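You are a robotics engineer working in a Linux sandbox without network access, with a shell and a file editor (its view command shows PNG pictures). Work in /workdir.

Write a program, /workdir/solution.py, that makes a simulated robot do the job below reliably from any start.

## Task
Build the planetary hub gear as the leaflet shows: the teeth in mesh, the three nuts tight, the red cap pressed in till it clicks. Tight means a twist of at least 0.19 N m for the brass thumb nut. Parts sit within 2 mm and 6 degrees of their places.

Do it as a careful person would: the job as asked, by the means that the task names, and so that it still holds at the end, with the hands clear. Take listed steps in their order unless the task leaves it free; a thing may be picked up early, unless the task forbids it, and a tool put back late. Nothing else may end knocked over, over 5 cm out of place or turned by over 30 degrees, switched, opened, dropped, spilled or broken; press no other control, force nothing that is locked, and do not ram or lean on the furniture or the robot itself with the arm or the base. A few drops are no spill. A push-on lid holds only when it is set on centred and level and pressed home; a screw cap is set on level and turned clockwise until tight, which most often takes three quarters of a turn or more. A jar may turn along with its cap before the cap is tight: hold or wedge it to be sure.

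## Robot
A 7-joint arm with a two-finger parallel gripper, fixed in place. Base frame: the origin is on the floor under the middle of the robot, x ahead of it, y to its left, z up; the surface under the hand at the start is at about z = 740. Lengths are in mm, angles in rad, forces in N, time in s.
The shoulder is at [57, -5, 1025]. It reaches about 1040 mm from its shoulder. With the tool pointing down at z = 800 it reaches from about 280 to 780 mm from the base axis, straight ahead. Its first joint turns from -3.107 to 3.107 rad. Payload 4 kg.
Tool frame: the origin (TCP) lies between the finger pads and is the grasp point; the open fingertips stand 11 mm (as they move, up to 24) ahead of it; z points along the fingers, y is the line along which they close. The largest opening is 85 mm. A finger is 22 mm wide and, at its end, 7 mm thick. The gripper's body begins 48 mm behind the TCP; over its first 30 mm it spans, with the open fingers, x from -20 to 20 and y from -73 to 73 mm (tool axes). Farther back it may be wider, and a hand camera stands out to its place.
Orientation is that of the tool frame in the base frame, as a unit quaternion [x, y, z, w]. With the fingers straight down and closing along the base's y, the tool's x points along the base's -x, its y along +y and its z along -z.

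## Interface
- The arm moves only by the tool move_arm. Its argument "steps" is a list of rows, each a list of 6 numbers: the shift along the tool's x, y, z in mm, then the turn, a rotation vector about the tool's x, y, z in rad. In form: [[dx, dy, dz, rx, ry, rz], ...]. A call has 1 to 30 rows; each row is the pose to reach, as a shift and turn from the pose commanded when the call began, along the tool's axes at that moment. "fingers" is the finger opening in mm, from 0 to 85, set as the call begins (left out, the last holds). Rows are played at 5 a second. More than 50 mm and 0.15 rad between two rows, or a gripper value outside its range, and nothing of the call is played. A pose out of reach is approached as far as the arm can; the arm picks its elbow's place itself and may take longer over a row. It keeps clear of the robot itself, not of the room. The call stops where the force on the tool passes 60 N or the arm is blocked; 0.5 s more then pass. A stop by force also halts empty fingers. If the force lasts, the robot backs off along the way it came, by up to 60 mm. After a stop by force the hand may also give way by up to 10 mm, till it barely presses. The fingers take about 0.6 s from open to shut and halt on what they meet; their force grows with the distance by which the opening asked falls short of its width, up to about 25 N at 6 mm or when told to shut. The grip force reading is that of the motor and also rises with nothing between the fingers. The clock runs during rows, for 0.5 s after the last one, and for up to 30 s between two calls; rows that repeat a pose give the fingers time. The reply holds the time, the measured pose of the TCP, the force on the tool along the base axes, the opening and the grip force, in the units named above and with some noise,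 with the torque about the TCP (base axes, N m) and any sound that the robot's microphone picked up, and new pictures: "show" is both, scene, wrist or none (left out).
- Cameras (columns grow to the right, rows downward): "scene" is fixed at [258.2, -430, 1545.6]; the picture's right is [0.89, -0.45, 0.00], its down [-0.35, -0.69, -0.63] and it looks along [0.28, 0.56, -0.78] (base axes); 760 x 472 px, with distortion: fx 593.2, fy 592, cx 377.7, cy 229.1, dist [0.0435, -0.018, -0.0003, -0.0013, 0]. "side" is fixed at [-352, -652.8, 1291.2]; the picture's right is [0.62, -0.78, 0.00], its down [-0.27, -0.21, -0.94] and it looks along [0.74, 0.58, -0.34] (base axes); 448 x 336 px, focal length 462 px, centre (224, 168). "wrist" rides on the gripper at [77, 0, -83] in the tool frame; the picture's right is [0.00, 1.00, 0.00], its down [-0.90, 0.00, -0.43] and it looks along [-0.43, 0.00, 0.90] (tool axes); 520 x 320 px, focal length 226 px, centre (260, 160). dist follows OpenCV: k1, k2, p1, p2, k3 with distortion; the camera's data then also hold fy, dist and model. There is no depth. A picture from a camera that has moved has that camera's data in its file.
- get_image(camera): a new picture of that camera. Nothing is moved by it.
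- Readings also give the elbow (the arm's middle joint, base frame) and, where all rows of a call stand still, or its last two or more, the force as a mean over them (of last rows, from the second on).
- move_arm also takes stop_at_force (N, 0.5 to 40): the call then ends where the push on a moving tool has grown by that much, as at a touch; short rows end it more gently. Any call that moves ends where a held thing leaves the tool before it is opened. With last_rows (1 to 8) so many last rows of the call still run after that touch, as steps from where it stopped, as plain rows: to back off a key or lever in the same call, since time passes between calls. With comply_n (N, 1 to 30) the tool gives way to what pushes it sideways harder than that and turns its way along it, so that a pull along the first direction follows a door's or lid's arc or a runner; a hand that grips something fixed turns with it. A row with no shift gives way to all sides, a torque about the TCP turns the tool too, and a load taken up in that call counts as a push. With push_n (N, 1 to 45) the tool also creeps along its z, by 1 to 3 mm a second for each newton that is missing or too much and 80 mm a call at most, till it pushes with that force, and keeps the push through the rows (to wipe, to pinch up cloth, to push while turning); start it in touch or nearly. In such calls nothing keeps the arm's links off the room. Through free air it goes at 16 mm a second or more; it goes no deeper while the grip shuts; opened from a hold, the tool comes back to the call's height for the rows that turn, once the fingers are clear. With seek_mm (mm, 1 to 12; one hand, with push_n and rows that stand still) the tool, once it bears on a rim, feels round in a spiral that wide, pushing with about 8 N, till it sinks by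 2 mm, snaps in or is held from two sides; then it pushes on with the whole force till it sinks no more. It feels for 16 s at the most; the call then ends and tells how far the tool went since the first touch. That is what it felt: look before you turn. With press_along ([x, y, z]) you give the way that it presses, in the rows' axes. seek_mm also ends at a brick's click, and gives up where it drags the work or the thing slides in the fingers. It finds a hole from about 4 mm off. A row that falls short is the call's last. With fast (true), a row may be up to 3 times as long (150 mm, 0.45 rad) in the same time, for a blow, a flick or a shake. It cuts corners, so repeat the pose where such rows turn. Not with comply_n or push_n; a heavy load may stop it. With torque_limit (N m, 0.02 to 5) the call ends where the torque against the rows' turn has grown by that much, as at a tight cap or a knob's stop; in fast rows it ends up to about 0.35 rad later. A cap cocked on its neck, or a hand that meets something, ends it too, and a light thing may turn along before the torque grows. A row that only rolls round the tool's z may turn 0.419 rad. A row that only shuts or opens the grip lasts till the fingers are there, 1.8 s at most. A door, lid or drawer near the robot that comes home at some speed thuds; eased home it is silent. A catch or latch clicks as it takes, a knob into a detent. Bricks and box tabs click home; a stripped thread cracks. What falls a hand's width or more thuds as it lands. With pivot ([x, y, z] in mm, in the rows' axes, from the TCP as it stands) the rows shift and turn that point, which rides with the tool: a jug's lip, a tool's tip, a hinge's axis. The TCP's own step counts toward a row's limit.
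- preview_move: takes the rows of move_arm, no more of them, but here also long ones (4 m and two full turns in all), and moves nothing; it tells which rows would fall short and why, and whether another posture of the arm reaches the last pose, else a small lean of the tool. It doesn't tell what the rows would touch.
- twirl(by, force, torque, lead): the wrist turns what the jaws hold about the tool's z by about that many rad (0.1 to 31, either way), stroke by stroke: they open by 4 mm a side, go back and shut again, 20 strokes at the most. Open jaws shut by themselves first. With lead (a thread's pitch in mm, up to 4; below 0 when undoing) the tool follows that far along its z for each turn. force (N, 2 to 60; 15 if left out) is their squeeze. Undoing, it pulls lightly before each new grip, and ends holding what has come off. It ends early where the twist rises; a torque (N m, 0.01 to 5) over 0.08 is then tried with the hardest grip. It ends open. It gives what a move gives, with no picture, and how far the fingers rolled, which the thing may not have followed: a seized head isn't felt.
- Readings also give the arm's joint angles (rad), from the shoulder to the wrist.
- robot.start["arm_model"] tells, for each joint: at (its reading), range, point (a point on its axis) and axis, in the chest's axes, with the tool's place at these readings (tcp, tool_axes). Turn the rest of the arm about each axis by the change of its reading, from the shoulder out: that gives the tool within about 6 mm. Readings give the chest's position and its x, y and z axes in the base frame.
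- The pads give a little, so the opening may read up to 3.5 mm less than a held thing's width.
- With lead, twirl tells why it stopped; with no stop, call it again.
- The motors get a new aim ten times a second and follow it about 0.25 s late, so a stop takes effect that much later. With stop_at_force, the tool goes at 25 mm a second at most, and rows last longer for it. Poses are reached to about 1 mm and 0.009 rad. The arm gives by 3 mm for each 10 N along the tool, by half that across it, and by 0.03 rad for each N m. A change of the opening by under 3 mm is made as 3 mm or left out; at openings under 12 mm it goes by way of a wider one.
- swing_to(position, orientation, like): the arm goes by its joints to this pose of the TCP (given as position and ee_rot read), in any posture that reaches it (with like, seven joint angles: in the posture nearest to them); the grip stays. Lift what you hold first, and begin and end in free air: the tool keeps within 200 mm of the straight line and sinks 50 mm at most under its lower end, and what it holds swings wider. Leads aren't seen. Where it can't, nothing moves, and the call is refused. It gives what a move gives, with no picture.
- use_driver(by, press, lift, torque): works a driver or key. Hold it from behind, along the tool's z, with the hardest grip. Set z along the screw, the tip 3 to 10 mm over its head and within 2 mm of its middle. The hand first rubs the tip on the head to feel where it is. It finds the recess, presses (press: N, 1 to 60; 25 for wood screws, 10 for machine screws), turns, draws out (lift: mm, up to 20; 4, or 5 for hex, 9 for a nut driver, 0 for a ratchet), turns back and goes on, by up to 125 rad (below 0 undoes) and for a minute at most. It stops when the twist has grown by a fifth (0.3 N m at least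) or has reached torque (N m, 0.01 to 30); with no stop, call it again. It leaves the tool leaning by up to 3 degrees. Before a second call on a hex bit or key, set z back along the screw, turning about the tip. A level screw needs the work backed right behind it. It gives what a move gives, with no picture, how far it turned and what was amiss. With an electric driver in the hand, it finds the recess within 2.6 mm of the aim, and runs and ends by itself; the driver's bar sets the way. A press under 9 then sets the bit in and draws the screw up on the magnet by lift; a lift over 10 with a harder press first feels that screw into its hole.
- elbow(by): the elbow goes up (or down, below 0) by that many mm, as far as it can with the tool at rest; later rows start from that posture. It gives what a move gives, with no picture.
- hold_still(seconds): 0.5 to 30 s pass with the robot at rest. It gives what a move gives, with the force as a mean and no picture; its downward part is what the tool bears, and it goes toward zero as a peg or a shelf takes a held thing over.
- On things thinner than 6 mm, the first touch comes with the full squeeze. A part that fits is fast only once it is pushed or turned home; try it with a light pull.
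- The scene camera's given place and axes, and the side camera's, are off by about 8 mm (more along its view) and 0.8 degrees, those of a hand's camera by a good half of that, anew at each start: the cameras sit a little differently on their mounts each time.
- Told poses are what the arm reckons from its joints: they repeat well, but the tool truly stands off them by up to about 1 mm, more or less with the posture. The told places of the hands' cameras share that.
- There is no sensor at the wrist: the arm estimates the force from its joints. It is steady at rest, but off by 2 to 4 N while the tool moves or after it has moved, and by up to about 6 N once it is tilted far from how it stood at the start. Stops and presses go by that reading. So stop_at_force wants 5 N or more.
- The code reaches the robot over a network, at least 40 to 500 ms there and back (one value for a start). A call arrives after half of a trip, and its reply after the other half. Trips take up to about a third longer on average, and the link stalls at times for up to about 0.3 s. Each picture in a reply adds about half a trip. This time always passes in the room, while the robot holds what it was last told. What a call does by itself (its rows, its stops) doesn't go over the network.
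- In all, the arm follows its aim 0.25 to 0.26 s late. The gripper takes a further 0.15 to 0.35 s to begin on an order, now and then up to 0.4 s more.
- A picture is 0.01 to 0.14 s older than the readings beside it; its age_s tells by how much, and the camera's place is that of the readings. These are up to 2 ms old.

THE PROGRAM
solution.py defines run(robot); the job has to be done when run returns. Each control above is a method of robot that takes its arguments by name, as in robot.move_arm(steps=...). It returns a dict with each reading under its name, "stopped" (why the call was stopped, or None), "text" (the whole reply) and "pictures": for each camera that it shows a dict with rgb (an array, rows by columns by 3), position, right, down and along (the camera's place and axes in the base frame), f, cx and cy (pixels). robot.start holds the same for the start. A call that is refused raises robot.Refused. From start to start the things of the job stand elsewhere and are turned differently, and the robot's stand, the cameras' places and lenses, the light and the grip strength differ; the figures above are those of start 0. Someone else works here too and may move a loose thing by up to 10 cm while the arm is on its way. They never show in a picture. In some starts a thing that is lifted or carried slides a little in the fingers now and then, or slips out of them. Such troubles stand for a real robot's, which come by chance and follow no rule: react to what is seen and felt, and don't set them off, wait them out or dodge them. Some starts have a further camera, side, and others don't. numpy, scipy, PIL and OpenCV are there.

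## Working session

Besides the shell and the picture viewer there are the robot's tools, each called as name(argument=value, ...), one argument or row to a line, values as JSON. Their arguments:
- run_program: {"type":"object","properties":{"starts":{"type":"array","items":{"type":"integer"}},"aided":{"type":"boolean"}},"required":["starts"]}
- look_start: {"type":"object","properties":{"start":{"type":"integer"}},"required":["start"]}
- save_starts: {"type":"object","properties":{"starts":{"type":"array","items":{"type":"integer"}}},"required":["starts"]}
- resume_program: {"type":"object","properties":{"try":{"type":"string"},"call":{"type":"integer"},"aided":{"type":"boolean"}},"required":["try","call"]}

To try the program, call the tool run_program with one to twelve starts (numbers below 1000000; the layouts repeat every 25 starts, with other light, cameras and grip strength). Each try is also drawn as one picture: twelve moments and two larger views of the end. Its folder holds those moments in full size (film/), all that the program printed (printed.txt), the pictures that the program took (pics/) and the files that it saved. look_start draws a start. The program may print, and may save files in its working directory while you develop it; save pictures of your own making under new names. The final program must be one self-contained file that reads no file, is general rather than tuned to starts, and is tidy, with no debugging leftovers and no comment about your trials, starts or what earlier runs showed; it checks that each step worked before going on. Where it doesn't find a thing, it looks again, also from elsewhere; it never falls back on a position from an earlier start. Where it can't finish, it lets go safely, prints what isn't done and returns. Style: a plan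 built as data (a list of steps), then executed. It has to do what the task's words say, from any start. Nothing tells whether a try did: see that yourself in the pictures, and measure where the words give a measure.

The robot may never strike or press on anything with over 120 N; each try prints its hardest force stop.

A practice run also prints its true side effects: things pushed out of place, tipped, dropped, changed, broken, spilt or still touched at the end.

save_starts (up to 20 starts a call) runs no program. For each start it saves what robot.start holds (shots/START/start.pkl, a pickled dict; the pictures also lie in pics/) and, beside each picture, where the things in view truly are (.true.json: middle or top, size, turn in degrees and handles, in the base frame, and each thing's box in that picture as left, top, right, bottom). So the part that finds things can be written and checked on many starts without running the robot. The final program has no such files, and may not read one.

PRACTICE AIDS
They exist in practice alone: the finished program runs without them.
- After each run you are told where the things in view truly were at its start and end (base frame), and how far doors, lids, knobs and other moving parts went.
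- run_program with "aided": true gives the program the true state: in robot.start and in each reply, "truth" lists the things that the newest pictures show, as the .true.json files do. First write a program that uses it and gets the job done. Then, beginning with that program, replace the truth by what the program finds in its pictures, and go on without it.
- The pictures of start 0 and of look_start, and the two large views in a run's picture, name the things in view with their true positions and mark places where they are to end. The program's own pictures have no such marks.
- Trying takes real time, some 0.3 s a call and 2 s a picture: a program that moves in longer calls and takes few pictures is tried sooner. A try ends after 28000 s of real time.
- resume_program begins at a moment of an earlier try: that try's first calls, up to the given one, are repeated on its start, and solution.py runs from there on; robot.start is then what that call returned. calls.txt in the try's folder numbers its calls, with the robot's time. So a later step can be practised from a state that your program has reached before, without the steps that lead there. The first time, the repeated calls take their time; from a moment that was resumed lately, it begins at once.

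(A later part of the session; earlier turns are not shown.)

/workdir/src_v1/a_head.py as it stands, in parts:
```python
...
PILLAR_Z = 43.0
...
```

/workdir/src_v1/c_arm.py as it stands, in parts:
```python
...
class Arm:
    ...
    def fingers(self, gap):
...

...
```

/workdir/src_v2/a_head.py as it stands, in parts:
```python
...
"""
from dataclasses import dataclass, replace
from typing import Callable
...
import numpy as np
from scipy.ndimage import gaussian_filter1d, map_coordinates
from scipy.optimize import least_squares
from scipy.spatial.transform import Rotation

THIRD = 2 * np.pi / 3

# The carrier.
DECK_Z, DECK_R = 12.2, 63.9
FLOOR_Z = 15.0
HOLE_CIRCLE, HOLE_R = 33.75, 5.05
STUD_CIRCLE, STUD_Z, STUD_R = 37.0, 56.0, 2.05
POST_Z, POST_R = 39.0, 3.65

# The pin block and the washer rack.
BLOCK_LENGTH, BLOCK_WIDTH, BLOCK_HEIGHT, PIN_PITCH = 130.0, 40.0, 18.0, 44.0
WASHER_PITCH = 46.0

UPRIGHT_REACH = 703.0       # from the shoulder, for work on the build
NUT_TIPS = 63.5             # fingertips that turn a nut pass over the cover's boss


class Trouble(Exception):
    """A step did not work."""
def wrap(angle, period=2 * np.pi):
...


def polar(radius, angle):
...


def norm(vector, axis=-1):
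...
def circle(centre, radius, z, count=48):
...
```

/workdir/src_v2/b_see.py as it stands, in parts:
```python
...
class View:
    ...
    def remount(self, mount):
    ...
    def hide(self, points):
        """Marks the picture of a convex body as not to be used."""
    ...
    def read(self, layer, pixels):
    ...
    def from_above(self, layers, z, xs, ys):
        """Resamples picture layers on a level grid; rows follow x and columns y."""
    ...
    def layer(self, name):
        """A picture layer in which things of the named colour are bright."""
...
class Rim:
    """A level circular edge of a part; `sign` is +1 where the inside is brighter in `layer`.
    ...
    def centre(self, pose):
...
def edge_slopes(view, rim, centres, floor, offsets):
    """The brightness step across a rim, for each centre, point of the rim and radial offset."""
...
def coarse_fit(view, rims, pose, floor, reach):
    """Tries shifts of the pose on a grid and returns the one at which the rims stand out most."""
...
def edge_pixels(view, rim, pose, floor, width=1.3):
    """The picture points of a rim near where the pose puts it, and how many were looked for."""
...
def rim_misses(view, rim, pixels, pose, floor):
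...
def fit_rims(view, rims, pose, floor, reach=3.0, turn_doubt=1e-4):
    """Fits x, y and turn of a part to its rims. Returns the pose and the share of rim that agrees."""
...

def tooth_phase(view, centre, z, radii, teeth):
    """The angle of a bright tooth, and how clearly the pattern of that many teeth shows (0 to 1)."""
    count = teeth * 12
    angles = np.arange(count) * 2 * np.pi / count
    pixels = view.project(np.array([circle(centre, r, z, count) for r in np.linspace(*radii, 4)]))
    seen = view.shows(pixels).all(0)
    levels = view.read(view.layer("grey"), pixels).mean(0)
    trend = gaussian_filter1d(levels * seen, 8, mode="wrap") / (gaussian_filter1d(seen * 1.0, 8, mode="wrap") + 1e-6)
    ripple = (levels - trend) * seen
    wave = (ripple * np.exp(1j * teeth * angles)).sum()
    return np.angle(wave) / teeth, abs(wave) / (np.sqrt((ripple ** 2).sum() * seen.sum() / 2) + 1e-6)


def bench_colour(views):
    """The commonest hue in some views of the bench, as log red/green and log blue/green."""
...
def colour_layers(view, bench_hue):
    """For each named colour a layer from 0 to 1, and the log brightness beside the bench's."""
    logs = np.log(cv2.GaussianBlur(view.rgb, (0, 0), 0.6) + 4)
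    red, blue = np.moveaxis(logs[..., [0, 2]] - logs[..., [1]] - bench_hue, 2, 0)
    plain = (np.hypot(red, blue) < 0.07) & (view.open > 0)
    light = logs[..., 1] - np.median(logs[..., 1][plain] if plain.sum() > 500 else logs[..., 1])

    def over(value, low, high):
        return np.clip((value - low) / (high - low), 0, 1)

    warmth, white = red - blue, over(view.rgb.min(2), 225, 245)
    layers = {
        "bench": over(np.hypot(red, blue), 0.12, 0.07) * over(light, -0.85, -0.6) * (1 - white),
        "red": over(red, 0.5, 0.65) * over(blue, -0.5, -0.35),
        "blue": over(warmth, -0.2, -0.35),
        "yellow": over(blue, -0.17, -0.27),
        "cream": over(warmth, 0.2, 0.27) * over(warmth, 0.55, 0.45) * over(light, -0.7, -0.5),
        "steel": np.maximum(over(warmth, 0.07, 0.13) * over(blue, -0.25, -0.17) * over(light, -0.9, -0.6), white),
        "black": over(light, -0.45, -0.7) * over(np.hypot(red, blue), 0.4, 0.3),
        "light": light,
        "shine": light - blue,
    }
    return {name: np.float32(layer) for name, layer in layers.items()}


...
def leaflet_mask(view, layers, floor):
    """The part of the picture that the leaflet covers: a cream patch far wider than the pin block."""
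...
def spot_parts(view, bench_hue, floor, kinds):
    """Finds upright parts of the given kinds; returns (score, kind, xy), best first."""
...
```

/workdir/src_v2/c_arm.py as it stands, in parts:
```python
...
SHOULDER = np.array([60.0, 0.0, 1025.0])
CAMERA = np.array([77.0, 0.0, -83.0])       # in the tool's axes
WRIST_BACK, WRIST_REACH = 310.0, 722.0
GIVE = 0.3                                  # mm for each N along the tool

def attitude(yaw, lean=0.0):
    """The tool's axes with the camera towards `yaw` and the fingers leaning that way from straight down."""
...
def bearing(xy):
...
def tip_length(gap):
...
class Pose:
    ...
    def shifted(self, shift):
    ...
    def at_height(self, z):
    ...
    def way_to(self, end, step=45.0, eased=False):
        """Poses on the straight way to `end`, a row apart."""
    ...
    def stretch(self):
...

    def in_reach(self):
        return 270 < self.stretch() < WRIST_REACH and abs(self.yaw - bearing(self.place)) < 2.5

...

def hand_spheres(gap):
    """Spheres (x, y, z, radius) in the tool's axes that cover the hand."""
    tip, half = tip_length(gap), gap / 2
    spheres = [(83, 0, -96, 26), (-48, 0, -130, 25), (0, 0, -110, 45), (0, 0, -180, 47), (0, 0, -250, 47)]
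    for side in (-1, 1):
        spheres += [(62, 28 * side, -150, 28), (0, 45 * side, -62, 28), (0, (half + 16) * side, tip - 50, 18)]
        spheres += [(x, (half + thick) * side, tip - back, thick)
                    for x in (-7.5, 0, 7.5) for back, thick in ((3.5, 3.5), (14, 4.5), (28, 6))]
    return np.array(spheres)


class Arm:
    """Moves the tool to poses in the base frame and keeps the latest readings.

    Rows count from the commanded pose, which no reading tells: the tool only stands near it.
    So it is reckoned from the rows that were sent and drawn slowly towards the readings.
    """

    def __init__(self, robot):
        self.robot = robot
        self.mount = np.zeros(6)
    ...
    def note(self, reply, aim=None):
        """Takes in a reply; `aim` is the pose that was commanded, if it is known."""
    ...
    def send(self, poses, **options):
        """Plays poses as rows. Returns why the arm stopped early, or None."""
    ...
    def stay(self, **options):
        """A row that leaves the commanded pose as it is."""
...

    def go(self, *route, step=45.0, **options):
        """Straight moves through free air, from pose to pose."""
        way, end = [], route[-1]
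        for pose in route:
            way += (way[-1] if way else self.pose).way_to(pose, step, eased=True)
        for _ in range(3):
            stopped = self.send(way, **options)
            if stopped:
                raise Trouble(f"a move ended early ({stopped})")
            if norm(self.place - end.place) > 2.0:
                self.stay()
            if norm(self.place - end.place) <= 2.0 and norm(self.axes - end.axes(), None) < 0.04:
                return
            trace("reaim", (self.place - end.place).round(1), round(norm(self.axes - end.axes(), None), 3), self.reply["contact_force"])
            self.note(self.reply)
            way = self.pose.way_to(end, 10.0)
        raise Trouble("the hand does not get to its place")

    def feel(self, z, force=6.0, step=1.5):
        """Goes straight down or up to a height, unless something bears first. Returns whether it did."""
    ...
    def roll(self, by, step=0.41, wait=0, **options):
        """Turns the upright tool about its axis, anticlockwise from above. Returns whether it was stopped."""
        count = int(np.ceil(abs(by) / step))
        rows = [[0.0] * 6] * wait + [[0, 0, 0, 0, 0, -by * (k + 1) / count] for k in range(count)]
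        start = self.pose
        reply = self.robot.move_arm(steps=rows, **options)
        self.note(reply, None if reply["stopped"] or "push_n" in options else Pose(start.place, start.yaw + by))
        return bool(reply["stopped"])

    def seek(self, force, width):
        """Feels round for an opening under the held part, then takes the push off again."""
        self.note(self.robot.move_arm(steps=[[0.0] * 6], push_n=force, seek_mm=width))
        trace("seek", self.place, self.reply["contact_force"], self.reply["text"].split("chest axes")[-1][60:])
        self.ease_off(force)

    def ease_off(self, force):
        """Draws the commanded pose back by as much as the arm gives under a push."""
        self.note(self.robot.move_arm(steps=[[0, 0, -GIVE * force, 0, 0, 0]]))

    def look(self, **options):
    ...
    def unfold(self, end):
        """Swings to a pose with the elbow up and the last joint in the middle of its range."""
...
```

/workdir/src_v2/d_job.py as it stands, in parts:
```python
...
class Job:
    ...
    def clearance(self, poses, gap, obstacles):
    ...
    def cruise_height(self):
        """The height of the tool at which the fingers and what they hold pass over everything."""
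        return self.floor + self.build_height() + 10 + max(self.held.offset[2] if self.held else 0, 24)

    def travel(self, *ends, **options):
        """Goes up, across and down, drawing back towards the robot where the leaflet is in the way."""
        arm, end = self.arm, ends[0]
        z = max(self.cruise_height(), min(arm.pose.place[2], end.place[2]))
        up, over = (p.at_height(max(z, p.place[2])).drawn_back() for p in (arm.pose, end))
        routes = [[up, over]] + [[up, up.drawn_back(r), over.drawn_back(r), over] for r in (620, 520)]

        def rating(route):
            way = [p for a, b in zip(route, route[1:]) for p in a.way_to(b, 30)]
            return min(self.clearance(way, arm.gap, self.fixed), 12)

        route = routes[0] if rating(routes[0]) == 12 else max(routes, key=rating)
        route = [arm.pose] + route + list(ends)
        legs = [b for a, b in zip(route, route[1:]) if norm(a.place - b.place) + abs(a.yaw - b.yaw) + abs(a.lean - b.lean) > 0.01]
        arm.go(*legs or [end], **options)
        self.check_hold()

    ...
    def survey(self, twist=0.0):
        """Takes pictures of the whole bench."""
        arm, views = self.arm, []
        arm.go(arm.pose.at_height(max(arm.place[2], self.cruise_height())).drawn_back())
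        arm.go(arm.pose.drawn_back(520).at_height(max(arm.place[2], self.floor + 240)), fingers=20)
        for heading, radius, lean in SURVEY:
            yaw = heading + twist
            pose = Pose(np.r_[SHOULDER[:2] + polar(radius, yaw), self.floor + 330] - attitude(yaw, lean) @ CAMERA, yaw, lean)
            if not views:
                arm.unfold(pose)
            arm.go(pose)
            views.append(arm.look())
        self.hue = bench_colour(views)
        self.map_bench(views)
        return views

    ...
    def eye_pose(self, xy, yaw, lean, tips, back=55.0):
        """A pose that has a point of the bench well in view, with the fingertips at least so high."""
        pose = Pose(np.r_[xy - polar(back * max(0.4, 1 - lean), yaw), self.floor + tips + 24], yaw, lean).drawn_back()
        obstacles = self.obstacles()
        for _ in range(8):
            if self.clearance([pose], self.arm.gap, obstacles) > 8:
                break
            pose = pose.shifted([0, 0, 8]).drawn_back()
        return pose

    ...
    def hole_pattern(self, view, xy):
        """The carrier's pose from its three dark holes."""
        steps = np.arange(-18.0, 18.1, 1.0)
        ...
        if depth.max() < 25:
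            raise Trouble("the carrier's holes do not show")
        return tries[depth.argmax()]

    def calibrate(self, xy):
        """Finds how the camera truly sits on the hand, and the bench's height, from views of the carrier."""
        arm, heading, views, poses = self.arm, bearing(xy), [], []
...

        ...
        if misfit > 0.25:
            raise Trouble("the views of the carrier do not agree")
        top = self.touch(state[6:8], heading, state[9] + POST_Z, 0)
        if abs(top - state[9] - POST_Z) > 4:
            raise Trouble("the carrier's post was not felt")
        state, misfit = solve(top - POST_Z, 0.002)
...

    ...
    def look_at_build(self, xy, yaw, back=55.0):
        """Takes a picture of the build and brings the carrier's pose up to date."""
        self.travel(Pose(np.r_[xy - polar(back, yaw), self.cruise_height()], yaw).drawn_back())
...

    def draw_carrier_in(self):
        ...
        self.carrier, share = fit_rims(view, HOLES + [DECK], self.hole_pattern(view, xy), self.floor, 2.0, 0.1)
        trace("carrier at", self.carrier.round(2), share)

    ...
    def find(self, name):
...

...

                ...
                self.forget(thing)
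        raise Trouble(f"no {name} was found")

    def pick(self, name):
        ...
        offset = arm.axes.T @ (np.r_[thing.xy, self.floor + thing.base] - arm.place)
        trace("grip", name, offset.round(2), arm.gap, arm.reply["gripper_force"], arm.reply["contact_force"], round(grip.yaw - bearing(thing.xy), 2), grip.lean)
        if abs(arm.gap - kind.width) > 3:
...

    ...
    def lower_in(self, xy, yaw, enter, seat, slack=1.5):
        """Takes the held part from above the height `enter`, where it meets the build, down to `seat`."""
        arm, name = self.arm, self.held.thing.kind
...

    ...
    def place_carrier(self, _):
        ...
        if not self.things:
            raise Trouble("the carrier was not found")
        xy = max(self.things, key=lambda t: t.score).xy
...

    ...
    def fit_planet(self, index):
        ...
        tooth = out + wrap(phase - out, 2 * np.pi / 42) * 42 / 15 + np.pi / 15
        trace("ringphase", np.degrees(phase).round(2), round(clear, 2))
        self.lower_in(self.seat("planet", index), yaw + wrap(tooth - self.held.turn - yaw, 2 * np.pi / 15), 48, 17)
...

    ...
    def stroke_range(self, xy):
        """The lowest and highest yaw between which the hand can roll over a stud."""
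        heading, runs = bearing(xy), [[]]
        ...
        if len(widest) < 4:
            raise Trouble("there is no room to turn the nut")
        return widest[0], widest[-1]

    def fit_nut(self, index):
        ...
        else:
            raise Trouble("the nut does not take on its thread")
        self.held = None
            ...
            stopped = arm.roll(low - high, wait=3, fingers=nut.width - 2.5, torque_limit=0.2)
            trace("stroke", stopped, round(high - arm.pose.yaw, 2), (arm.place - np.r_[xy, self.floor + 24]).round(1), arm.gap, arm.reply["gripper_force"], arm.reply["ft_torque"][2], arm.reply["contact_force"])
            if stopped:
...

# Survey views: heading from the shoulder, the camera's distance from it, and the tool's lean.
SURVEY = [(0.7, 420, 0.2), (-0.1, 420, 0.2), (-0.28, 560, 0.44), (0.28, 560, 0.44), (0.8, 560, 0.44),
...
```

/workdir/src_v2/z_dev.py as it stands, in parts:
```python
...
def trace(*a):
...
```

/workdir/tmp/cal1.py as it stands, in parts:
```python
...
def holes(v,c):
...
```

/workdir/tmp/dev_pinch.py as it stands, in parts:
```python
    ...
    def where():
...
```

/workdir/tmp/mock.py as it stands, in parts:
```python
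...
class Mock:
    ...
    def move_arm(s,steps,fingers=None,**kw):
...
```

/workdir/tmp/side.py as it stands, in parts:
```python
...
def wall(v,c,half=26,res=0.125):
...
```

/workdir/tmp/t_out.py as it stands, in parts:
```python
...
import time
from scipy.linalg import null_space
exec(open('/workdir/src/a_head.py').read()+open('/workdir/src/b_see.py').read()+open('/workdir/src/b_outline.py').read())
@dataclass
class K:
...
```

```bash
cd /workdir && python3 - <<'E'
import re
h=open('src/a_head.py').read()
h=h.replace("from dataclasses import dataclass, replace","from dataclasses import dataclass, field, replace")
h=h.replace("from scipy.ndimage import gaussian_filter1d, map_coordinates\n","from scipy.linalg import null_space\nfrom scipy.ndimage import distance_transform_edt, gaussian_filter1d, map_coordinates\n")
h=h.replace("THIRD = 2 * np.pi / 3\n","THIRD = 2 * np.pi / 3\nUP = np.array([0.0, 0.0, 1.0])\n")
h=h.replace("POST_Z, POST_R = 39.0, 3.65\n","PILLAR_Z, PILLAR_R = 43.0, 6.5\nPOST_Z, POST_R = 39.0, 3.65\n")
h=h.replace("""WASHER_PITCH = 46.0

UPRIGHT_REACH = 703.0       # from the shoulder, for work on the build
NUT_TIPS = 63.5             # fingertips that turn a nut pass over the cover's boss
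""","""RACK_WIDTH, RACK_HEIGHT, WASHER_PITCH = 56.0, 10.0, 46.0
""")
open('src/a_head.py','w').write(h)

s=open('src/b_see.py').read()
s=s.replace('''        "light": light,
        "shine": light - blue,
    }
''','''    }
    layers["drab"] = 1 - np.max([layers[name] for name in ("bench", "red", "blue", "yellow", "cream")], 0)
    layers["light"], layers["shine"] = light, light - blue
''')
s=s.replace('''def tooth_phase(''','''def fit_turned(view, rims, pose, floor):
    """Like fit_rims, for a threefold part whose place is known well and whose turn is not."""
    turns, span = pose[2] + np.arange(-THIRD / 2, THIRD / 2, 0.02), np.array([-1.5, 1.5])
    contrast = sum(np.diff(edge_slopes(view, rim, np.array([rim.centre(np.r_[pose[:2], t]) for t in turns]),
                                       floor, span)[1]).mean((1, 2)) for rim in rims)
    return fit_rims(view, rims, np.r_[pose[:2], turns[contrast.argmax()]], floor, 1.0, 0.1)


def tooth_phase(''')
open('src/b_see.py','w').write(s)
E
cat > src/b_outline.py <<'E'
def slope_of(image):
    down, across = np.gradient(cv2.GaussianBlur(image, (0, 0), 1.0))
    return down + 1j * across


def plan_spectra(view, colour, z, xs, ys):
    """On a level plane: where a colour shows, and edges with their doubled direction; as Fourier spectra."""
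    red, green, blue = np.moveaxis(np.log(view.rgb + 8), 2, 0)
    layers = [cv2.erode(view.open, np.ones((5, 5)), borderValue=0), colour, green, 3 * (red - green), 3 * (blue - green)]
    usable, colour, *channels = view.from_above(layers, z, xs, ys)
    edges = sum(slope_of(channel) ** 2 for channel in channels)
    edges *= usable / (abs(edges) + 0.06 * np.sqrt(abs(edges)) + 1e-9)
    return np.fft.rfft2([colour * usable, edges.real, edges.imag])


def outline_spectra(view, kind, middle, axis, pitch, size):
    """The filters that answer to a part's body and edges, seen on the level plane through its middle."""
    spokes = circle((0, 0), 1.0, 0.0, 24)[:, :2] @ null_space([axis]).T

    def drawn(radius, *heights):
        rays = np.vstack([middle + (z - kind.height / 2) * axis + radius * spokes for z in heights]) - view.place
        flat = view.place[:2] - middle[:2] + rays[:, :2] * (middle[2] - view.place[2]) / rays[:, 2:]
        corners = cv2.convexHull(np.int32((flat[:, ::-1] / pitch + size // 2) * 48 + 16))
        return cv2.fillConvexPoly(np.zeros((3 * size, 3 * size), np.uint8), corners, 1, shift=4) > 0

    order = 1 if (view.place - middle) @ axis > 0 else -1
    faces = np.zeros((3 * size, 3 * size), np.uint8)
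    for k, (radius, *ends) in enumerate(kind.profile[::order]):
        faces[drawn(radius, *ends)] = 2 * k + 1
        faces[drawn(radius, ends[::order][1])] = 2 * k + 2
    if kind.bore:
        far, near = (drawn(kind.bore, z) for z in (0, kind.height)[::order])
        faces[near] = faces.max() + 1
        faces[near & far] = 0
    areas = [cv2.resize(np.float32(faces == k), (size, size), interpolation=cv2.INTER_AREA) for k in range(faces.max() + 1)]
    body, slopes = 1 - areas[0], np.array([slope_of(area) for area in areas + areas[:1]])
    halo = cv2.GaussianBlur(body, (0, 0), max(2.5 / pitch, 1.5)) * (1 - body)
    edges = (slopes ** 2 / (abs(slopes) + 1e-9)).sum(0) / abs(slopes).sum()
    filters = [body / body.sum() - 0.6 * halo / halo.sum(), 1.5 * edges.real, 1.5 * edges.imag]
    return np.fft.rfft2(np.fft.ifftshift(filters, (1, 2))).conj()


def match_outline(views, colours, kind, middle, axes, reach, heights, floor, solids, size=96):
    """Tries a part at every place near `middle`, with each of the axes, clear of the bench and of solids.

    Returns the best score, with its middle and axis.
    """
    pitch = 2 * (reach + 1.25 * np.hypot(kind.radius, kind.height / 2) + 4) / size
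    offsets = (np.arange(size) - size // 2) * pitch
    xs, ys = middle[0] + offsets, middle[1] + offsets
    places = np.stack(np.meshgrid(xs, ys, indexing="ij"), -1)
    inside = norm(places[:, :, None] - solids[:, :2]) < solids[:, 2]
    ground = np.where(inside, solids[:, 3], floor).max(2, initial=floor)
    allowed = (norm(places - middle[:2]) <= reach) & (heights[:, None, None] > ground - 1)
    plans = np.array([[plan_spectra(v, c, z, xs, ys) for v, c in zip(views, colours)] for z in heights], np.complex64)
    best = (-9.0, middle, axes[0])
    for axis in axes:
        filters = np.array([outline_spectra(view, kind, middle, axis, pitch, size) for view in views], np.complex64)
        above = heights - kind.depth(axis[2]) - floor
        scores = np.fft.irfft2((plans * filters).sum((1, 2))) / len(views) + 0.06 * (abs(above) < 3)[:, None, None]
        scores[~allowed | (above < -3)[:, None, None]] = -9
        level, *cell = np.unravel_index(scores.argmax(), scores.shape)
        if scores.max() > best[0]:
            best = (float(scores.max()), np.r_[places[tuple(cell)], heights[level]], axis)
    return best


def directions(spacing):
    """Unit vectors in all directions, about so far apart."""
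    return np.array([[*polar(np.sin(tilt), turn), np.cos(tilt)]
                     for tilt in np.linspace(0, np.pi, 2 * round(np.pi / 2 / spacing) + 1)
                     for turn in np.linspace(0, 2 * np.pi, max(1, round(2 * np.pi * np.sin(tilt) / spacing)), False)])


def fit_outline(views, colours, kind, near, floor, solids):
    """The score, middle and axis of a part that lies anyhow near a place."""
    coarse, fine = directions(0.39), directions(0.085)
    coarse = coarse[coarse[:, 2] >= kind.least_upright]

    def match(middle, axes, reach, heights):
        return match_outline(views, colours, kind, middle, axes, reach, heights, floor, solids)

    _, middle, _ = match(np.r_[near, floor + 15], coarse, 65, floor + np.arange(1.0, 85, 4))
    _, middle, axis = match(middle, coarse, 12, middle[2] + np.arange(-15, 15.1, 2.5))
    return match(middle, fine[fine @ axis > 0.96], 5, middle[2] + np.arange(-4, 4.1))


E
python3 - <<'E'
s=open('/workdir/src/c_arm.py').read()
s=s.replace('''WRIST_BACK, WRIST_REACH = 310.0, 722.0
''','''WRIST_BACK = 310.0
WRIST_REACH, LOADED_REACH = 722.0, 700.0    # from the shoulder; the second with a heavy part
FINGER_HALF_WIDTH = 11.0
''')
a=s.index("    def in_reach(self):"); b=s.index("def hand_spheres")
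s=s[:a]+'''    def in_reach(self, reach=WRIST_REACH):
        heading = bearing(self.place)
        inward = -np.sin(self.lean) * np.cos(self.yaw - heading)
        return 300 < self.stretch() < reach and abs(self.yaw - heading) < 2.5 and inward < 0.4

    def drawn_back(self, radius=np.inf, reach=WRIST_REACH):
        """The pose moved towards the shoulder until it is in reach and no farther out than `radius`."""
        out = self.place[:2] - SHOULDER[:2]
        pose = self.shifted(np.r_[out * (min(1.0, radius / norm(out)) - 1), 0])
        while pose.stretch() > reach:
            pose = pose.shifted(np.r_[-2 * out / norm(out), 0])
        return pose

    def tips(self, gap):
        """The height of the fingers' lowest corner."""
        return self.place[2] - tip_length(gap) * np.cos(self.lean) - FINGER_HALF_WIDTH * abs(np.sin(self.lean))

    def hand(self, gap):
        """Upright cylinders (x, y, radius, bottom) that cover the hand."""
        spheres = hand_spheres(gap)
        middles = spheres[:, :3] @ self.axes().T + self.place
        return np.c_[middles[:, :2], spheres[:, 3], middles[:, 2] - spheres[:, 3]]


def way_along(route, step, eased=False):
    return [pose for start, end in zip(route, route[1:]) for pose in start.way_to(end, step, eased)]


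'''+s[b:]
s=s.replace('''class Arm:
''','''def clearance(poses, gap, obstacles):
    """How far the hand stays from some upright cylinders (x, y, radius, top)."""
    hand = np.vstack([pose.hand(gap) for pose in poses])
    near = obstacles[norm(obstacles[:, None, :2] - [pose.place[:2] for pose in poses]).min(1) < 330]
    aside = norm(hand[:, None, :2] - near[:, :2]) - near[:, 2] - hand[:, 2:3]
    return np.maximum(aside, hand[:, 3:] - near[:, 3]).min(initial=200)


class Arm:
''')
s=s.replace('''    def go(self, *route, step=45.0, **options):
        """Straight moves through free air, from pose to pose."""
        way, end = [], route[-1]
        for pose in route:
            way += (way[-1] if way else self.pose).way_to(pose, step, eased=True)
''','''    def go(self, *route, step=45.0, eased=True, **options):
        """Straight moves through free air, from pose to pose."""
        way, end = way_along([self.pose, *route], step, eased), route[-1]
''')
s=s.replace("count = int(np.ceil(abs(by) / step))","count = int(np.clip(np.ceil(abs(by) / step), 1, 30 - wait))")
s=s.replace('''        self.note(self.robot.move_arm(steps=[[0.0] * 6], push_n=force, seek_mm=width))
''','''        down = np.round(-self.axes[2], 3).tolist()
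        self.note(self.robot.move_arm(steps=[[0.0] * 6], push_n=force, seek_mm=width, press_along=down))
''')
s=s.replace("self.note(self.robot.move_arm(steps=[[0, 0, -GIVE * force, 0, 0, 0]]))","self.note(self.robot.move_arm(steps=[[*GIVE * force * self.axes[2], 0, 0, 0]]))")
open('/workdir/src/c_arm.py','w').write(s)
E
cat > src/d_parts.py <<'E'
# ---------------------------------------------------------------- the parts

@dataclass
class Kind:
    """A kind of part. Heights count from its underside; `rest` and `seat` from the bench to its underside."""
    profile: list       # cylinders (radius, from, to) along its axis
    bore: float
    colour: str
    width: float        # between the jaws
    grip_z: float       # of the fingertips
    seat: float         # in the build
    rims: list
    rest: float = 0.0   # where it is laid out
    teeth: int = 0
    tooth_radii: tuple = ()
    tooth_z: float = 0.0

    def __post_init__(self):
        self.radius, self.height = max(self.profile)[0], self.profile[-1][2]
        self.flat, self.heavy = self.radius > self.height, self.radius > 40
        self.reach = LOADED_REACH if self.heavy else WRIST_REACH
        self.least_upright = 0.8 if self.heavy else -0.01 if len(self.profile) == 1 else -1.0

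    def depth(self, upright):
        """How far it reaches below its middle; `upright` is the upward part of its axis."""
        aslant = np.sqrt(max(0.0, 1 - upright ** 2))
        return max(radius * aslant - (z - self.height / 2) * upright for radius, *ends in self.profile for z in ends)

    def solids(self, xy, base):
        return [(*xy, radius, base + top) for radius, _, top in self.profile]

    def phase(self, view, xy, base):
        return tooth_phase(view, xy, base + self.tooth_z, self.tooth_radii, self.teeth)


def thrice(rim, distance, angle):
    return [replace(rim, offset=(distance, angle + k * THIRD)) for k in range(3)]


def raised(rim, by):
    return replace(rim, z=rim.z + by)


DECK = Rim(DECK_R, DECK_Z, "grey", 1)
POST = Rim(POST_R, POST_Z, "grey", 1)
HOLES = thrice(Rim(HOLE_R, FLOOR_Z, "grey", -1), HOLE_CIRCLE, 0.0)
STUDS = thrice(Rim(STUD_R, STUD_Z, "grey", 1), STUD_CIRCLE, THIRD / 2)
COVER_HOLES = (thrice(Rim(5.5, 5, "blue", -1), HOLE_CIRCLE, 0.0)
               + thrice(Rim(3.6, 5, "blue", -1), STUD_CIRCLE, THIRD / 2))

CARRIER = Kind([(70, 0, DECK_Z), (49.5, DECK_Z, FLOOR_Z), (5, FLOOR_Z, POST_Z)], 0, "steel", 10, 20, 0, [DECK])
RING = Kind([(62, 0, 19)], 52, "black", 12, 1.2, DECK_Z,
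            [Rim(62, 19, "grey", -1, facing=-1), Rim(62, 0, "grey", -1, facing=1)],
            teeth=42, tooth_radii=(52.5, 55), tooth_z=19)
PIN = Kind([(5, 0, 44)], 0, "drab", 10, 31, 3.3, [Rim(3.5, 44, "grey", 1)], rest=4)
WASHER = Kind([(13, 0, 2)], 5.6, "yellow", 25.5, -2.5, FLOOR_Z, [Rim(12.8, 2, "warm", 1), Rim(5.6, 2, "warm", -1)], rest=15)
PLANET = Kind([(20.3, 0, 14), (10, 14, 24)], 5.3, "drab", 20, 16, 17, [Rim(5.35, 24, "grey", -1)],
              teeth=15, tooth_radii=(16.5, 18.5), tooth_z=14)
SUN = Kind([(16.5, 0, 14), (9.3, 14, 24)], 5.3, "yellow", 18.5, 16, 17, [Rim(5.35, 24, "grey", -1)],
           teeth=12, tooth_radii=(13, 15), tooth_z=14)
COVER = Kind([(47, 0, 5), (17.5, 5, 18)], 10, "blue", 35, 7, 42.5, [Rim(47.2, 5, "blue", 1)])
NUT = Kind([(7, 0, 12), (12.3, 12, 22)], 2.8, "yellow", 24.3, 14, 47.7, [Rim(3.1, 22, "grey", -1), Rim(12, 22, "warm", 1)])
CAP = Kind([(10.5, 0, 6), (15, 6, 14.5), (12.5, 14.5, 18)], 0, "red", 29.7, 9, 54.5, [Rim(14.3, 14, "red", 1)])
KINDS = {"carrier": CARRIER, "ring": RING, "pin": PIN, "washer": WASHER, "planet": PLANET, "sun": SUN,
         "cover": COVER, "nut": NUT, "cap": CAP}

RING_WALL_R = 55.6          # the middle of the ring's wall
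NUT_LEAD = 1.0              # of its thread
NUT_TIPS = 63.5             # fingertips that turn a nut pass over the cover's boss
NUT_TWIST = 0.4             # N m at the wrist that end a stroke: well over the 0.19 asked and the reading's noise


@dataclass(eq=False)
class Thing:
    """A loose part; `xy` is under its middle and `base` is the height of its lowest point."""
    name: str
    xy: np.ndarray
    base: float
    score: float = 9.0
    laid_out: bool = False      # seen standing where it was laid out
    axis: np.ndarray = field(default_factory=UP.copy)       # None while it is not known how it lies
    turn: float = 0.0
    measured: bool = False

    @property
    def kind(self):
        return KINDS[self.name]

    def stands(self):
        return self.axis is not None and self.axis[2] == 1

    def middle(self, floor):
        return np.r_[self.xy, floor + self.base + self.kind.depth(self.axis[2])]

    def solids(self):
        kind = self.kind
        if self.stands():
            return kind.solids(self.xy, self.base)
        return [(*self.xy, np.hypot(kind.radius, kind.height / 2), self.base + kind.height)]

    def unsettle(self):
        self.axis, self.laid_out, self.measured = None, False, False

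    def settle(self, middle, axis, floor):
        """Takes on a fitted pose, rounded to standing or lying where it is close to that."""
        self.xy, self.axis, self.base = middle[:2], axis, middle[2] - floor - self.kind.depth(axis[2])
        if self.base < 3.5:
            self.base = 0.0
            if abs(axis[2]) < 0.26:
                self.axis = np.r_[axis[:2] / norm(axis[:2]), 0.0]
        if abs(axis[2]) > (0.95 if self.base == 0 and not self.kind.flat else 0.99):
            self.axis = UP * np.sign(axis[2])


E
cat > src/e_scene.py <<'E'
# ---------------------------------------------------------------- the bench

CELL = 5.0
XS, YS = np.arange(150.0, 1100, CELL), np.arange(-450.0, 900, CELL)
CELLS = np.stack(np.meshgrid(XS, YS, indexing="ij"), -1)


class Scene:
    """What is known of the bench and of the things on it."""

    def __init__(self):
        self.floor, self.hue = 740.0, np.zeros(2)
        self.bare, self.leaflet = np.zeros(CELLS.shape[:2], bool), np.zeros((0, 4))
        self.things, self.stands, self.rack_angle = [], [], np.pi / 2
        self.carrier, self.built = None, []

    def seat(self, name, index=0):
        """Where the axis of a part belongs."""
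        if name in ("pin", "washer", "planet") and index < 3:
            return HOLES[index].centre(self.carrier)
        return STUDS[index].centre(self.carrier) if name == "nut" else self.carrier[:2].copy()

    def build_solids(self):
        if self.carrier is None:
            return []
        solids = CARRIER.solids(self.carrier[:2], 0)
        solids += [(*stud.centre(self.carrier), *size) for stud in STUDS for size in ((PILLAR_R, PILLAR_Z), (3, STUD_Z))]
        for name, index in self.built:
            if name == "ring":
                solids += [(x, y, 6, top) for x, y, top in circle(self.carrier, RING_WALL_R, RING.seat + RING.height, 40)]
            else:
                solids += KINDS[name].solids(self.seat(name, index), KINDS[name].seat)
        return solids

    def solids(self, without=None):
        """Upright cylinders (x, y, radius, top) for the build, the stands and the loose parts."""
        loose = [solid for thing in self.things if thing is not without for solid in thing.solids()]
        return np.reshape(self.build_solids() + self.stands + loose, (-1, 4)) + self.floor * np.array([0, 0, 0, 1])

    def obstacles(self, without=None, over=0.0):
        """The leaflet, and the solids that stand out over a height."""
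        solids = self.solids(without)
        return np.vstack([self.leaflet, solids[solids[:, 3] > self.floor + over + 3]])

    def room(self, xy):
        """How far it is from some points to anything but bare bench."""
        cells = np.moveaxis((xy - CELLS[0, 0]) / CELL, -1, 0)
        return map_coordinates(CELL * distance_transform_edt(np.pad(self.bare, 1)), cells + 1, order=1)

    def mark(self, xy, radius, bare):
        self.bare[norm(CELLS - xy) < radius] = bare

    def easy_spots(self):
        spots = CELLS[::4, ::4].reshape(-1, 2)
        return spots[abs(norm(spots - SHOULDER[:2]) - 510) < 125]

    def detour(self, start, end, radius):
        """The point by way of which a part is carried over the most bare bench."""
        vias = np.vstack([(start + end) / 2, self.easy_spots()])
        shares, costs = np.linspace(0, 1, 30)[:, None, None], 0
        for point in (start, end):
            crowded = np.clip(1 - (self.room(point + shares * (vias - point)) - radius) / 30, 0, 1).mean(0)
            costs = costs + norm(vias - point) * (1 + 3 * crowded)
        return vias[costs.argmin()]

    def map_bench(self, views):
        """Notes where the bench is bare and where the leaflet stands."""
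        self.hue = bench_colour(views)
        bare, leaflet = np.zeros((2, *CELLS.shape[:2]), bool)
        for view in views:
            layers = colour_layers(view, self.hue)
            paper = leaflet_mask(view, layers, self.floor)
            plain = cv2.erode(layers["bench"] * view.open * (1 - paper), np.ones((3, 3)))
            plain, paper = view.from_above([plain, paper], self.floor, XS, YS)
            bare |= plain > 0.5
            leaflet |= paper > 0.5
        leaflet = (leaflet & ~bare)[::4, ::4]
        behind = (np.cumsum(np.maximum.accumulate(leaflet, 0), 0) * 4 * CELL)[leaflet]
        tops = self.floor + np.minimum(3 * behind, 300)
        self.bare, self.leaflet = bare, np.c_[CELLS[::4, ::4][leaflet], np.full(len(tops), 15.0), tops][behind <= 140]

    def take_stock(self, views, names):
        """Notes the upright loose parts of some kinds that the views show, and their stands."""
        self.things = []
        for view in views:
            for score, name, xy in spot_parts(view, self.hue, self.floor, names):
                if self.carrier is not None and norm(xy - self.carrier[:2]) < CARRIER.radius:
                    continue
                rivals = [t for t in self.things if norm(t.xy - xy) < max(20, KINDS[name].radius / 2)]
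                if not rivals or score > max(t.score for t in rivals):
                    self.things = [t for t in self.things if t not in rivals]
                    self.things.append(Thing(name, xy, KINDS[name].rest, score, laid_out=True))
        washers = [t.xy for t in self.things if t.name == "washer"]
        pairs = [complex(*(a - b)) ** 2 for a in washers for b in washers if abs(norm(a - b) - WASHER_PITCH) < 5]
        if pairs:
            self.rack_angle = np.angle(sum(pairs)) / 2
        self.stands += [(*xy, RACK_WIDTH / 2, RACK_HEIGHT) for xy in washers]
        self.stands += [(*t.xy, PIN_PITCH / 2, BLOCK_HEIGHT) for t in self.things if t.name == "pin"]
        trace("stock", *[f"{t.name}{t.score:.1f}@{t.xy[0]:.0f},{t.xy[1]:.0f}" for t in self.things])

    def strays(self, views, name):
        """Places where the colour of a kind shows although nothing is known to stand there."""
        shown, coloured = np.sum([view.from_above([view.open, view.open * colour_layers(view, self.hue)[KINDS[name].colour]],
                                                  self.floor + 5, XS, YS) for view in views], 0)
        share = coloured / (shown + 0.5)
        for x, y, radius, _ in self.obstacles():
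            share[norm(CELLS - (x, y)) < radius + 10] = 0
        share = cv2.GaussianBlur(share, (0, 0), 1.2) * (cv2.GaussianBlur(np.float32(self.bare), (0, 0), 6) > 0.45)
        peaks = (share == cv2.dilate(share, np.ones((13, 13)))) & (share > 0.12)
        trace("strays", *[f"{s:.2f}@{x:.0f},{y:.0f}" for (x, y), s in zip(CELLS[peaks], share[peaks])])
        return [Thing(name, xy, 0.0, score, axis=None) for xy, score in zip(CELLS[peaks], share[peaks])]


E
cat > src/f_hand.py <<'E'
# ---------------------------------------------------------------- handling parts

# Survey views: heading from the shoulder, the camera's distance from it, and the tool's lean.
SURVEY = [(0.7, 420, 0.2), (-0.1, 420, 0.2), (-0.28, 560, 0.44), (0.28, 560, 0.44), (0.8, 560, 0.44),
          (0.7, 650, 0.73), (0.25, 650, 0.73), (-0.2, 650, 0.73)]
# The leans at which the hand works close to the bench; the first and the last are a right angle apart.
LEANS = np.r_[-0.52, -0.25, np.arange(8) * 0.15]


@dataclass
class Grip:
    pose: Pose
    width: float
    set_lean: float     # with which the part is put down or in


@dataclass
class Held:
    """A part in the fingers; `middle` and `axis` are in the tool's axes, and `turn` counts from its yaw."""
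    thing: Thing
    grip: Grip
    middle: np.ndarray
    axis: np.ndarray
    turn: float


class Handler(Scene):
    """Finds loose parts, takes them, carries them and sets them upright."""

    def __init__(self, robot):
        super().__init__()
        self.arm, self.held = Arm(robot), None
        self.doubted, self.failed_grips = [], []

    # ------------------------------------------------------------ getting about

    def held_place(self, pose):
        """Where the held part is with the tool at a pose: under its middle, and the height of its lowest point."""
        middle = pose.place + pose.axes() @ self.held.middle
        return middle[:2], middle[2] - self.floor - self.held.thing.kind.depth(pose.axes()[2] @ self.held.axis)

    def hold_pose(self, xy, base, yaw):
        """The tool's pose that puts the held part's middle over a point and its lowest point at a height."""
        pose = Pose(np.zeros(3), yaw, self.held.grip.set_lean)
        now_xy, now_base = self.held_place(pose)
        return pose.shifted(np.r_[xy - now_xy, base - now_base])

    def cruise_height(self):
        """The height of the tool at which the fingers and what they hold pass over everything."""
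        top = max([STUD_Z] + [solid[3] for solid in self.build_solids()]) + 10
        return max(self.floor + top + 24, self.hold_pose(np.zeros(2), top, 0.0).place[2] if self.held else 0)

    def lifted(self, pose, solids):
        """The pose at the least height at which the hand and its part pass well over what is below."""
        kind, (xy, base) = self.held.thing.kind, self.held_place(pose)
        bodies = np.vstack([pose.hand(self.arm.gap), (*xy, np.hypot(kind.radius, kind.height / 2), self.floor + base)])
        near = norm(bodies[:, None, :2] - solids[:, :2]) < bodies[:, 2:3] + solids[:, 2] + 28
        ground = np.where(near, solids[:, 3], self.floor + 22).max(1, initial=self.floor + 22)
        return pose.shifted(UP * (ground + 10 - bodies[:, 3]).max())

    def travel(self, end, **options):
        """Goes up, across and down, drawing back towards the robot where the leaflet is in the way.

        A part is carried over bare bench where that can be, and no higher than needed.
        """
        arm, kind = self.arm, self.held.thing.kind if self.held else None
        reach = kind.reach if kind else WRIST_REACH
        z = max(self.cruise_height(), min(arm.pose.place[2], end.place[2]))
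        up, over = (p.at_height(max(z, p.place[2])).drawn_back(reach=reach) for p in (arm.pose, end))
        routes = [[up, over]] + [[up, up.drawn_back(r, reach), over.drawn_back(r, reach), over] for r in (620, 520)]
        step = 45.0 if not kind else 22.0 if kind.heavy else 32.0
        carried = kind and norm(up.place - over.place) > 100
        if carried:
            middle = up.way_to(over, 10.0)
            middle = middle[len(middle) // 2]
            via = self.detour(self.held_place(up)[0], self.held_place(over)[0], kind.radius)
            routes.insert(0, [up, middle.shifted(np.r_[via - self.held_place(middle)[0], 0]), over])
            solids = self.solids()
            routes = [[self.lifted(p, solids).drawn_back(reach=reach) for p in [up, *way_along(route, 0.9 * step)]]
                      for route in routes]
        for route in routes:
            if clearance(way_along(route, 32.0), arm.gap, self.leaflet) >= 12:
                break
        else:
            route = max(routes, key=lambda r: round(clearance(way_along(r, 32.0), arm.gap, self.leaflet)))
        if carried:
            arm.go(*route, step=step, eased=False)
            route = []
        elif options.get("fingers", 99) < arm.gap - 3 and up.place[2] > arm.place[2] + 15:
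            arm.go(route.pop(0))
        route = [arm.pose, *route, end]
        legs = [b for a, b in zip(route, route[1:]) if norm(a.place - b.place) + abs(a.yaw - b.yaw) + abs(a.lean - b.lean) > 0.01]
        arm.go(*legs or [end], step=step, **options)
        self.check_hold()

    def check_hold(self):
        if self.held and abs(self.arm.gap - self.held.grip.width) > 4.5:
            raise Trouble(f"the {self.held.thing.name} slipped in the fingers")

    def eye_pose(self, xy, yaw, lean, tips, back=55.0):
        """A pose that has a point of the bench well in view, with the fingertips at least so high."""
        pose = Pose(np.r_[xy - polar(back * np.clip(1 - lean, 0.4, 1), yaw), self.floor + tips + 24], yaw, lean).drawn_back()
        obstacles = self.obstacles()
        for _ in range(8):
            if clearance([pose], self.arm.gap, obstacles) > 8:
                break
            pose = pose.shifted(8 * UP).drawn_back()
        return pose

    def touch(self, xy, yaw, height, gap=0.0, above=5.0):
        """Feels with the fingertips for a top near a height, and returns the height that they got to."""
        over = Pose(np.r_[xy, self.floor + height + tip_length(gap) + above], yaw)
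        self.travel(over, fingers=gap)
        self.arm.feel(over.place[2] - above - 6, step=1.0)
        return self.arm.place[2] - tip_length(gap) - self.floor

    # ------------------------------------------------------------ finding parts

    def survey(self, twist=0.0):
        """Takes pictures of the whole bench."""
        arm, views = self.arm, []
        arm.go(arm.pose.at_height(max(arm.place[2], self.cruise_height())).drawn_back())
        arm.go(arm.pose.drawn_back(520).at_height(max(arm.place[2], self.floor + 240)), fingers=20)
        for heading, radius, lean in SURVEY:
            yaw = heading + twist
            pose = Pose(np.r_[SHOULDER[:2] + polar(radius, yaw), self.floor + 330] - attitude(yaw, lean) @ CAMERA, yaw, lean)
            if not views:
                arm.unfold(pose)
            arm.go(pose)
            views.append(arm.look())
        self.map_bench(views)
        return views

    def wanted_names(self):
        return list({s.part: None for s in PLAN if s.part != "carrier" and (s.part, s.index) not in self.built})

    def measure(self, thing):
        """Brings the place and turn of a standing part up to date from close by; says whether it is there."""
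        kind, base, grip = thing.kind, self.floor + thing.base, self.choose_grip(replace(thing, measured=True), thing).pose
        tips = thing.base + kind.height + (50 if kind.heavy else 20)
        for rise, back in ((0, 40 if kind.heavy else 55), (25, 25)):
            self.travel(self.eye_pose(thing.xy, grip.yaw, grip.lean, tips + rise, back), fingers=kind.width + 10)
            view = self.arm.look()
            (pose, share), clear = fit_rims(view, kind.rims, thing.xy, base, 12.0 if kind.heavy else 8.0), 1.0
            if kind.teeth:
                pose[2], clear = kind.phase(view, pose, base)
            if kind is COVER:
                pose, share = fit_turned(view, kind.rims + COVER_HOLES, pose, base)
            trace("measure", thing.name, pose.round(2), (pose[:2] - thing.xy).round(1), round(share, 2), round(clear, 2))
            thing.measured = share >= 0.6 and clear >= 0.4
            if thing.measured:
                thing.xy, thing.turn = pose[:2], pose[2]
                break
        return thing.measured

    def locate(self, thing):
        """Finds how a part lies that is somewhere near its noted place; says whether it is there."""
        kind = thing.kind
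        twins = [t.xy for t in self.things if t.name == thing.name and t is not thing and t.base == 0 and t.laid_out]
        twins += [self.seat(name, index) for name, index in self.built if name == thing.name]
        solids = np.vstack([self.solids(thing), *[(*xy, 0.7 * kind.radius + 3, np.inf) for xy in twins]])
        for _ in range(2):
            near, yaw, views = thing.xy, bearing(thing.xy), []
            lean = next((k for k in LEANS[2:] if Pose(np.r_[near, self.floor + 100], yaw, k).stretch() < 700), LEANS[-1])
            for aside, back in ((80, 40), (0, -10), (-80, 40)):
                self.travel(self.eye_pose(near + polar(aside, yaw + np.pi / 2), yaw, lean, 48 + kind.radius, back), fingers=0)
                views.append(self.arm.look())
            colours = [colour_layers(view, self.hue)[kind.colour] for view in views]
            score, middle, axis = fit_outline(views, colours, kind, near, self.floor, solids)
            trace("LOCATE", thing.name, round(score, 2), near.round(), (middle - self.floor * UP).round(1), axis.round(2), _keep(self, thing, views, solids, middle))
            if score < 0.9:
                return False
            thing.settle(middle, axis, self.floor)
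            if norm(thing.xy - near) < 25:
                break
        return True

    def inspect(self, thing):
        """Learns enough about a noted part to take it; says whether it is there."""
        if thing.stands() and self.measure(thing):
            return True
        if thing.laid_out or not self.locate(thing):
            return False
        if thing.stands() and (thing.base == 0 or thing.kind is WASHER):
            self.measure(thing)
        return True

    def doubts(self, thing):
        return sum(name == thing.name and norm(xy - thing.xy) < 15 for name, xy in self.doubted)

    def find(self, name):
        """Goes to a loose part of that kind and looks at it. If it is not as noted, the bench is searched anew."""
        for twist in (None, 0.12, -0.12):
            if twist is not None:
                views = self.survey(twist)
                self.take_stock(views, self.wanted_names())
                self.things += self.strays(views, name)
            noted = sorted((t for t in self.things if t.name == name), key=lambda t: self.doubts(t) - t.score)
            for thing in noted[:1 if twist is None else 4]:
                if (twist is not None or self.doubts(thing) < 3) and self.inspect(thing):
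                    self.things = [t for t in self.things if t.axis is not None or t.score > 1]
                    return thing
                self.doubted.append((name, thing.xy))
                self.things.remove(thing)
        raise Trouble(f"no {name} was found")

    # ------------------------------------------------------------ choosing a grip

    def usual_grips(self, thing, yaw, lean, set_lean):
        """Grips on a part that is more or less upright: by its hub, head or edge, or by the ring's wall."""
        kind, axes = thing.kind, attitude(yaw, lean)
        point = thing.middle(self.floor) + (kind.grip_z - kind.height / 2) * thing.axis
        back = np.interp(lean, [0, 0.3 if kind is WASHER else 0.8], [FINGER_HALF_WIDTH, 1])
        place = point - np.r_[polar(back, yaw), 0] + axes @ [FINGER_HALF_WIDTH, 0, -tip_length(kind.width)]
        walls = [side * RING_WALL_R * axes[:, 1] for side in (1, -1)] if kind is RING else [np.zeros(3)]
        return [Grip(Pose(place + wall - (wall @ thing.axis) * UP, yaw, lean), kind.width, set_lean) for wall in walls]

    def fallen_grip(self, thing, yaw, lean, set_lean):
        """A grip across the widest place of a part, with the fingers off the ground now and when it is put down."""
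        kind, axes, middle = thing.kind, attitude(yaw, lean), thing.middle(self.floor)
        radius, low, high = max(kind.profile)
        tips = middle + (low + high - kind.height) / 2 * thing.axis + 6 * axes[:, 2]
        for up in (UP, axes @ attitude(yaw, set_lean)[2]):
            lowest = up @ (tips - middle) - FINGER_HALF_WIDTH * abs(up @ axes[:, 0])
            tips = tips + up * max(0.0, 0.7 - kind.depth(up @ thing.axis) - lowest)
        return Grip(Pose(tips - tip_length(2 * radius) * axes[:, 2], yaw, lean), 2 * radius, set_lean)

    def grips(self, thing):
        """Yields the grips for a part, each with a cost for the handling that it leaves to be done."""
        kind, heading = thing.kind, bearing(thing.xy)
        on_rack = kind is WASHER and thing.laid_out     # its ribs leave the edge free only along the rack
        along = self.rack_angle + np.pi / 2 if on_rack else np.arctan2(thing.axis[1], thing.axis[0])
        yaws = heading + wrap(along - heading, np.pi) + np.pi * np.arange(-1, 2)
        for yaw in yaws if on_rack else np.r_[yaws, heading + 0.26 * np.arange(-9, 10)]:
            askew = abs(thing.axis[:2] @ polar(1, yaw + np.pi / 2))
            tilt = np.arctan2(thing.axis[:2] @ polar(1, yaw), thing.axis[2])
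            for lean in LEANS if askew < 0.3 else []:
                cost = abs(yaw - heading) + 5 * abs(lean) + 30 * askew
                if thing.axis[2] > 0.88 or kind.flat:
                    # A washer on a flat top is pinched best by the corners of leaning fingers.
                    if lean >= (0.25 if kind is WASHER and not on_rack else 0):
                        cost += 25 * (lean > 0 and thing.measured and kind is not WASHER)
                        set_lean = np.clip(lean + tilt, LEANS[0], LEANS[-1])
                        yield from ((cost, grip) for grip in self.usual_grips(thing, yaw, lean, set_lean))
                    continue
                turns = [(0, tilt)] + [(15, wrap(tilt + side)) for side in (np.pi / 2, -np.pi / 2) if abs(tilt) > 2.2]
                more, turn = next(((more, turn) for more, turn in turns if LEANS[0] - 0.2 < lean + turn < LEANS[-1] + 0.2), (30, 0))
                yield cost + more, self.fallen_grip(thing, yaw, lean, np.clip(lean + turn, LEANS[0], LEANS[-1]))

    def choose_grip(self, thing, noted=None):
        """The grip that is easiest, keeps clear of other things and has not failed before."""
        obstacles, reach = self.obstacles(noted or thing, thing.base), thing.kind.reach

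        def rating(option):
            cost, grip = option
            pose = grip.pose
            room = clearance([pose, pose.shifted(25 * UP)], grip.width + 10, obstacles)
            failed = sum(norm(p.place - pose.place) < 20 and abs(p.yaw - pose.yaw) + abs(p.lean - pose.lean) < 0.3
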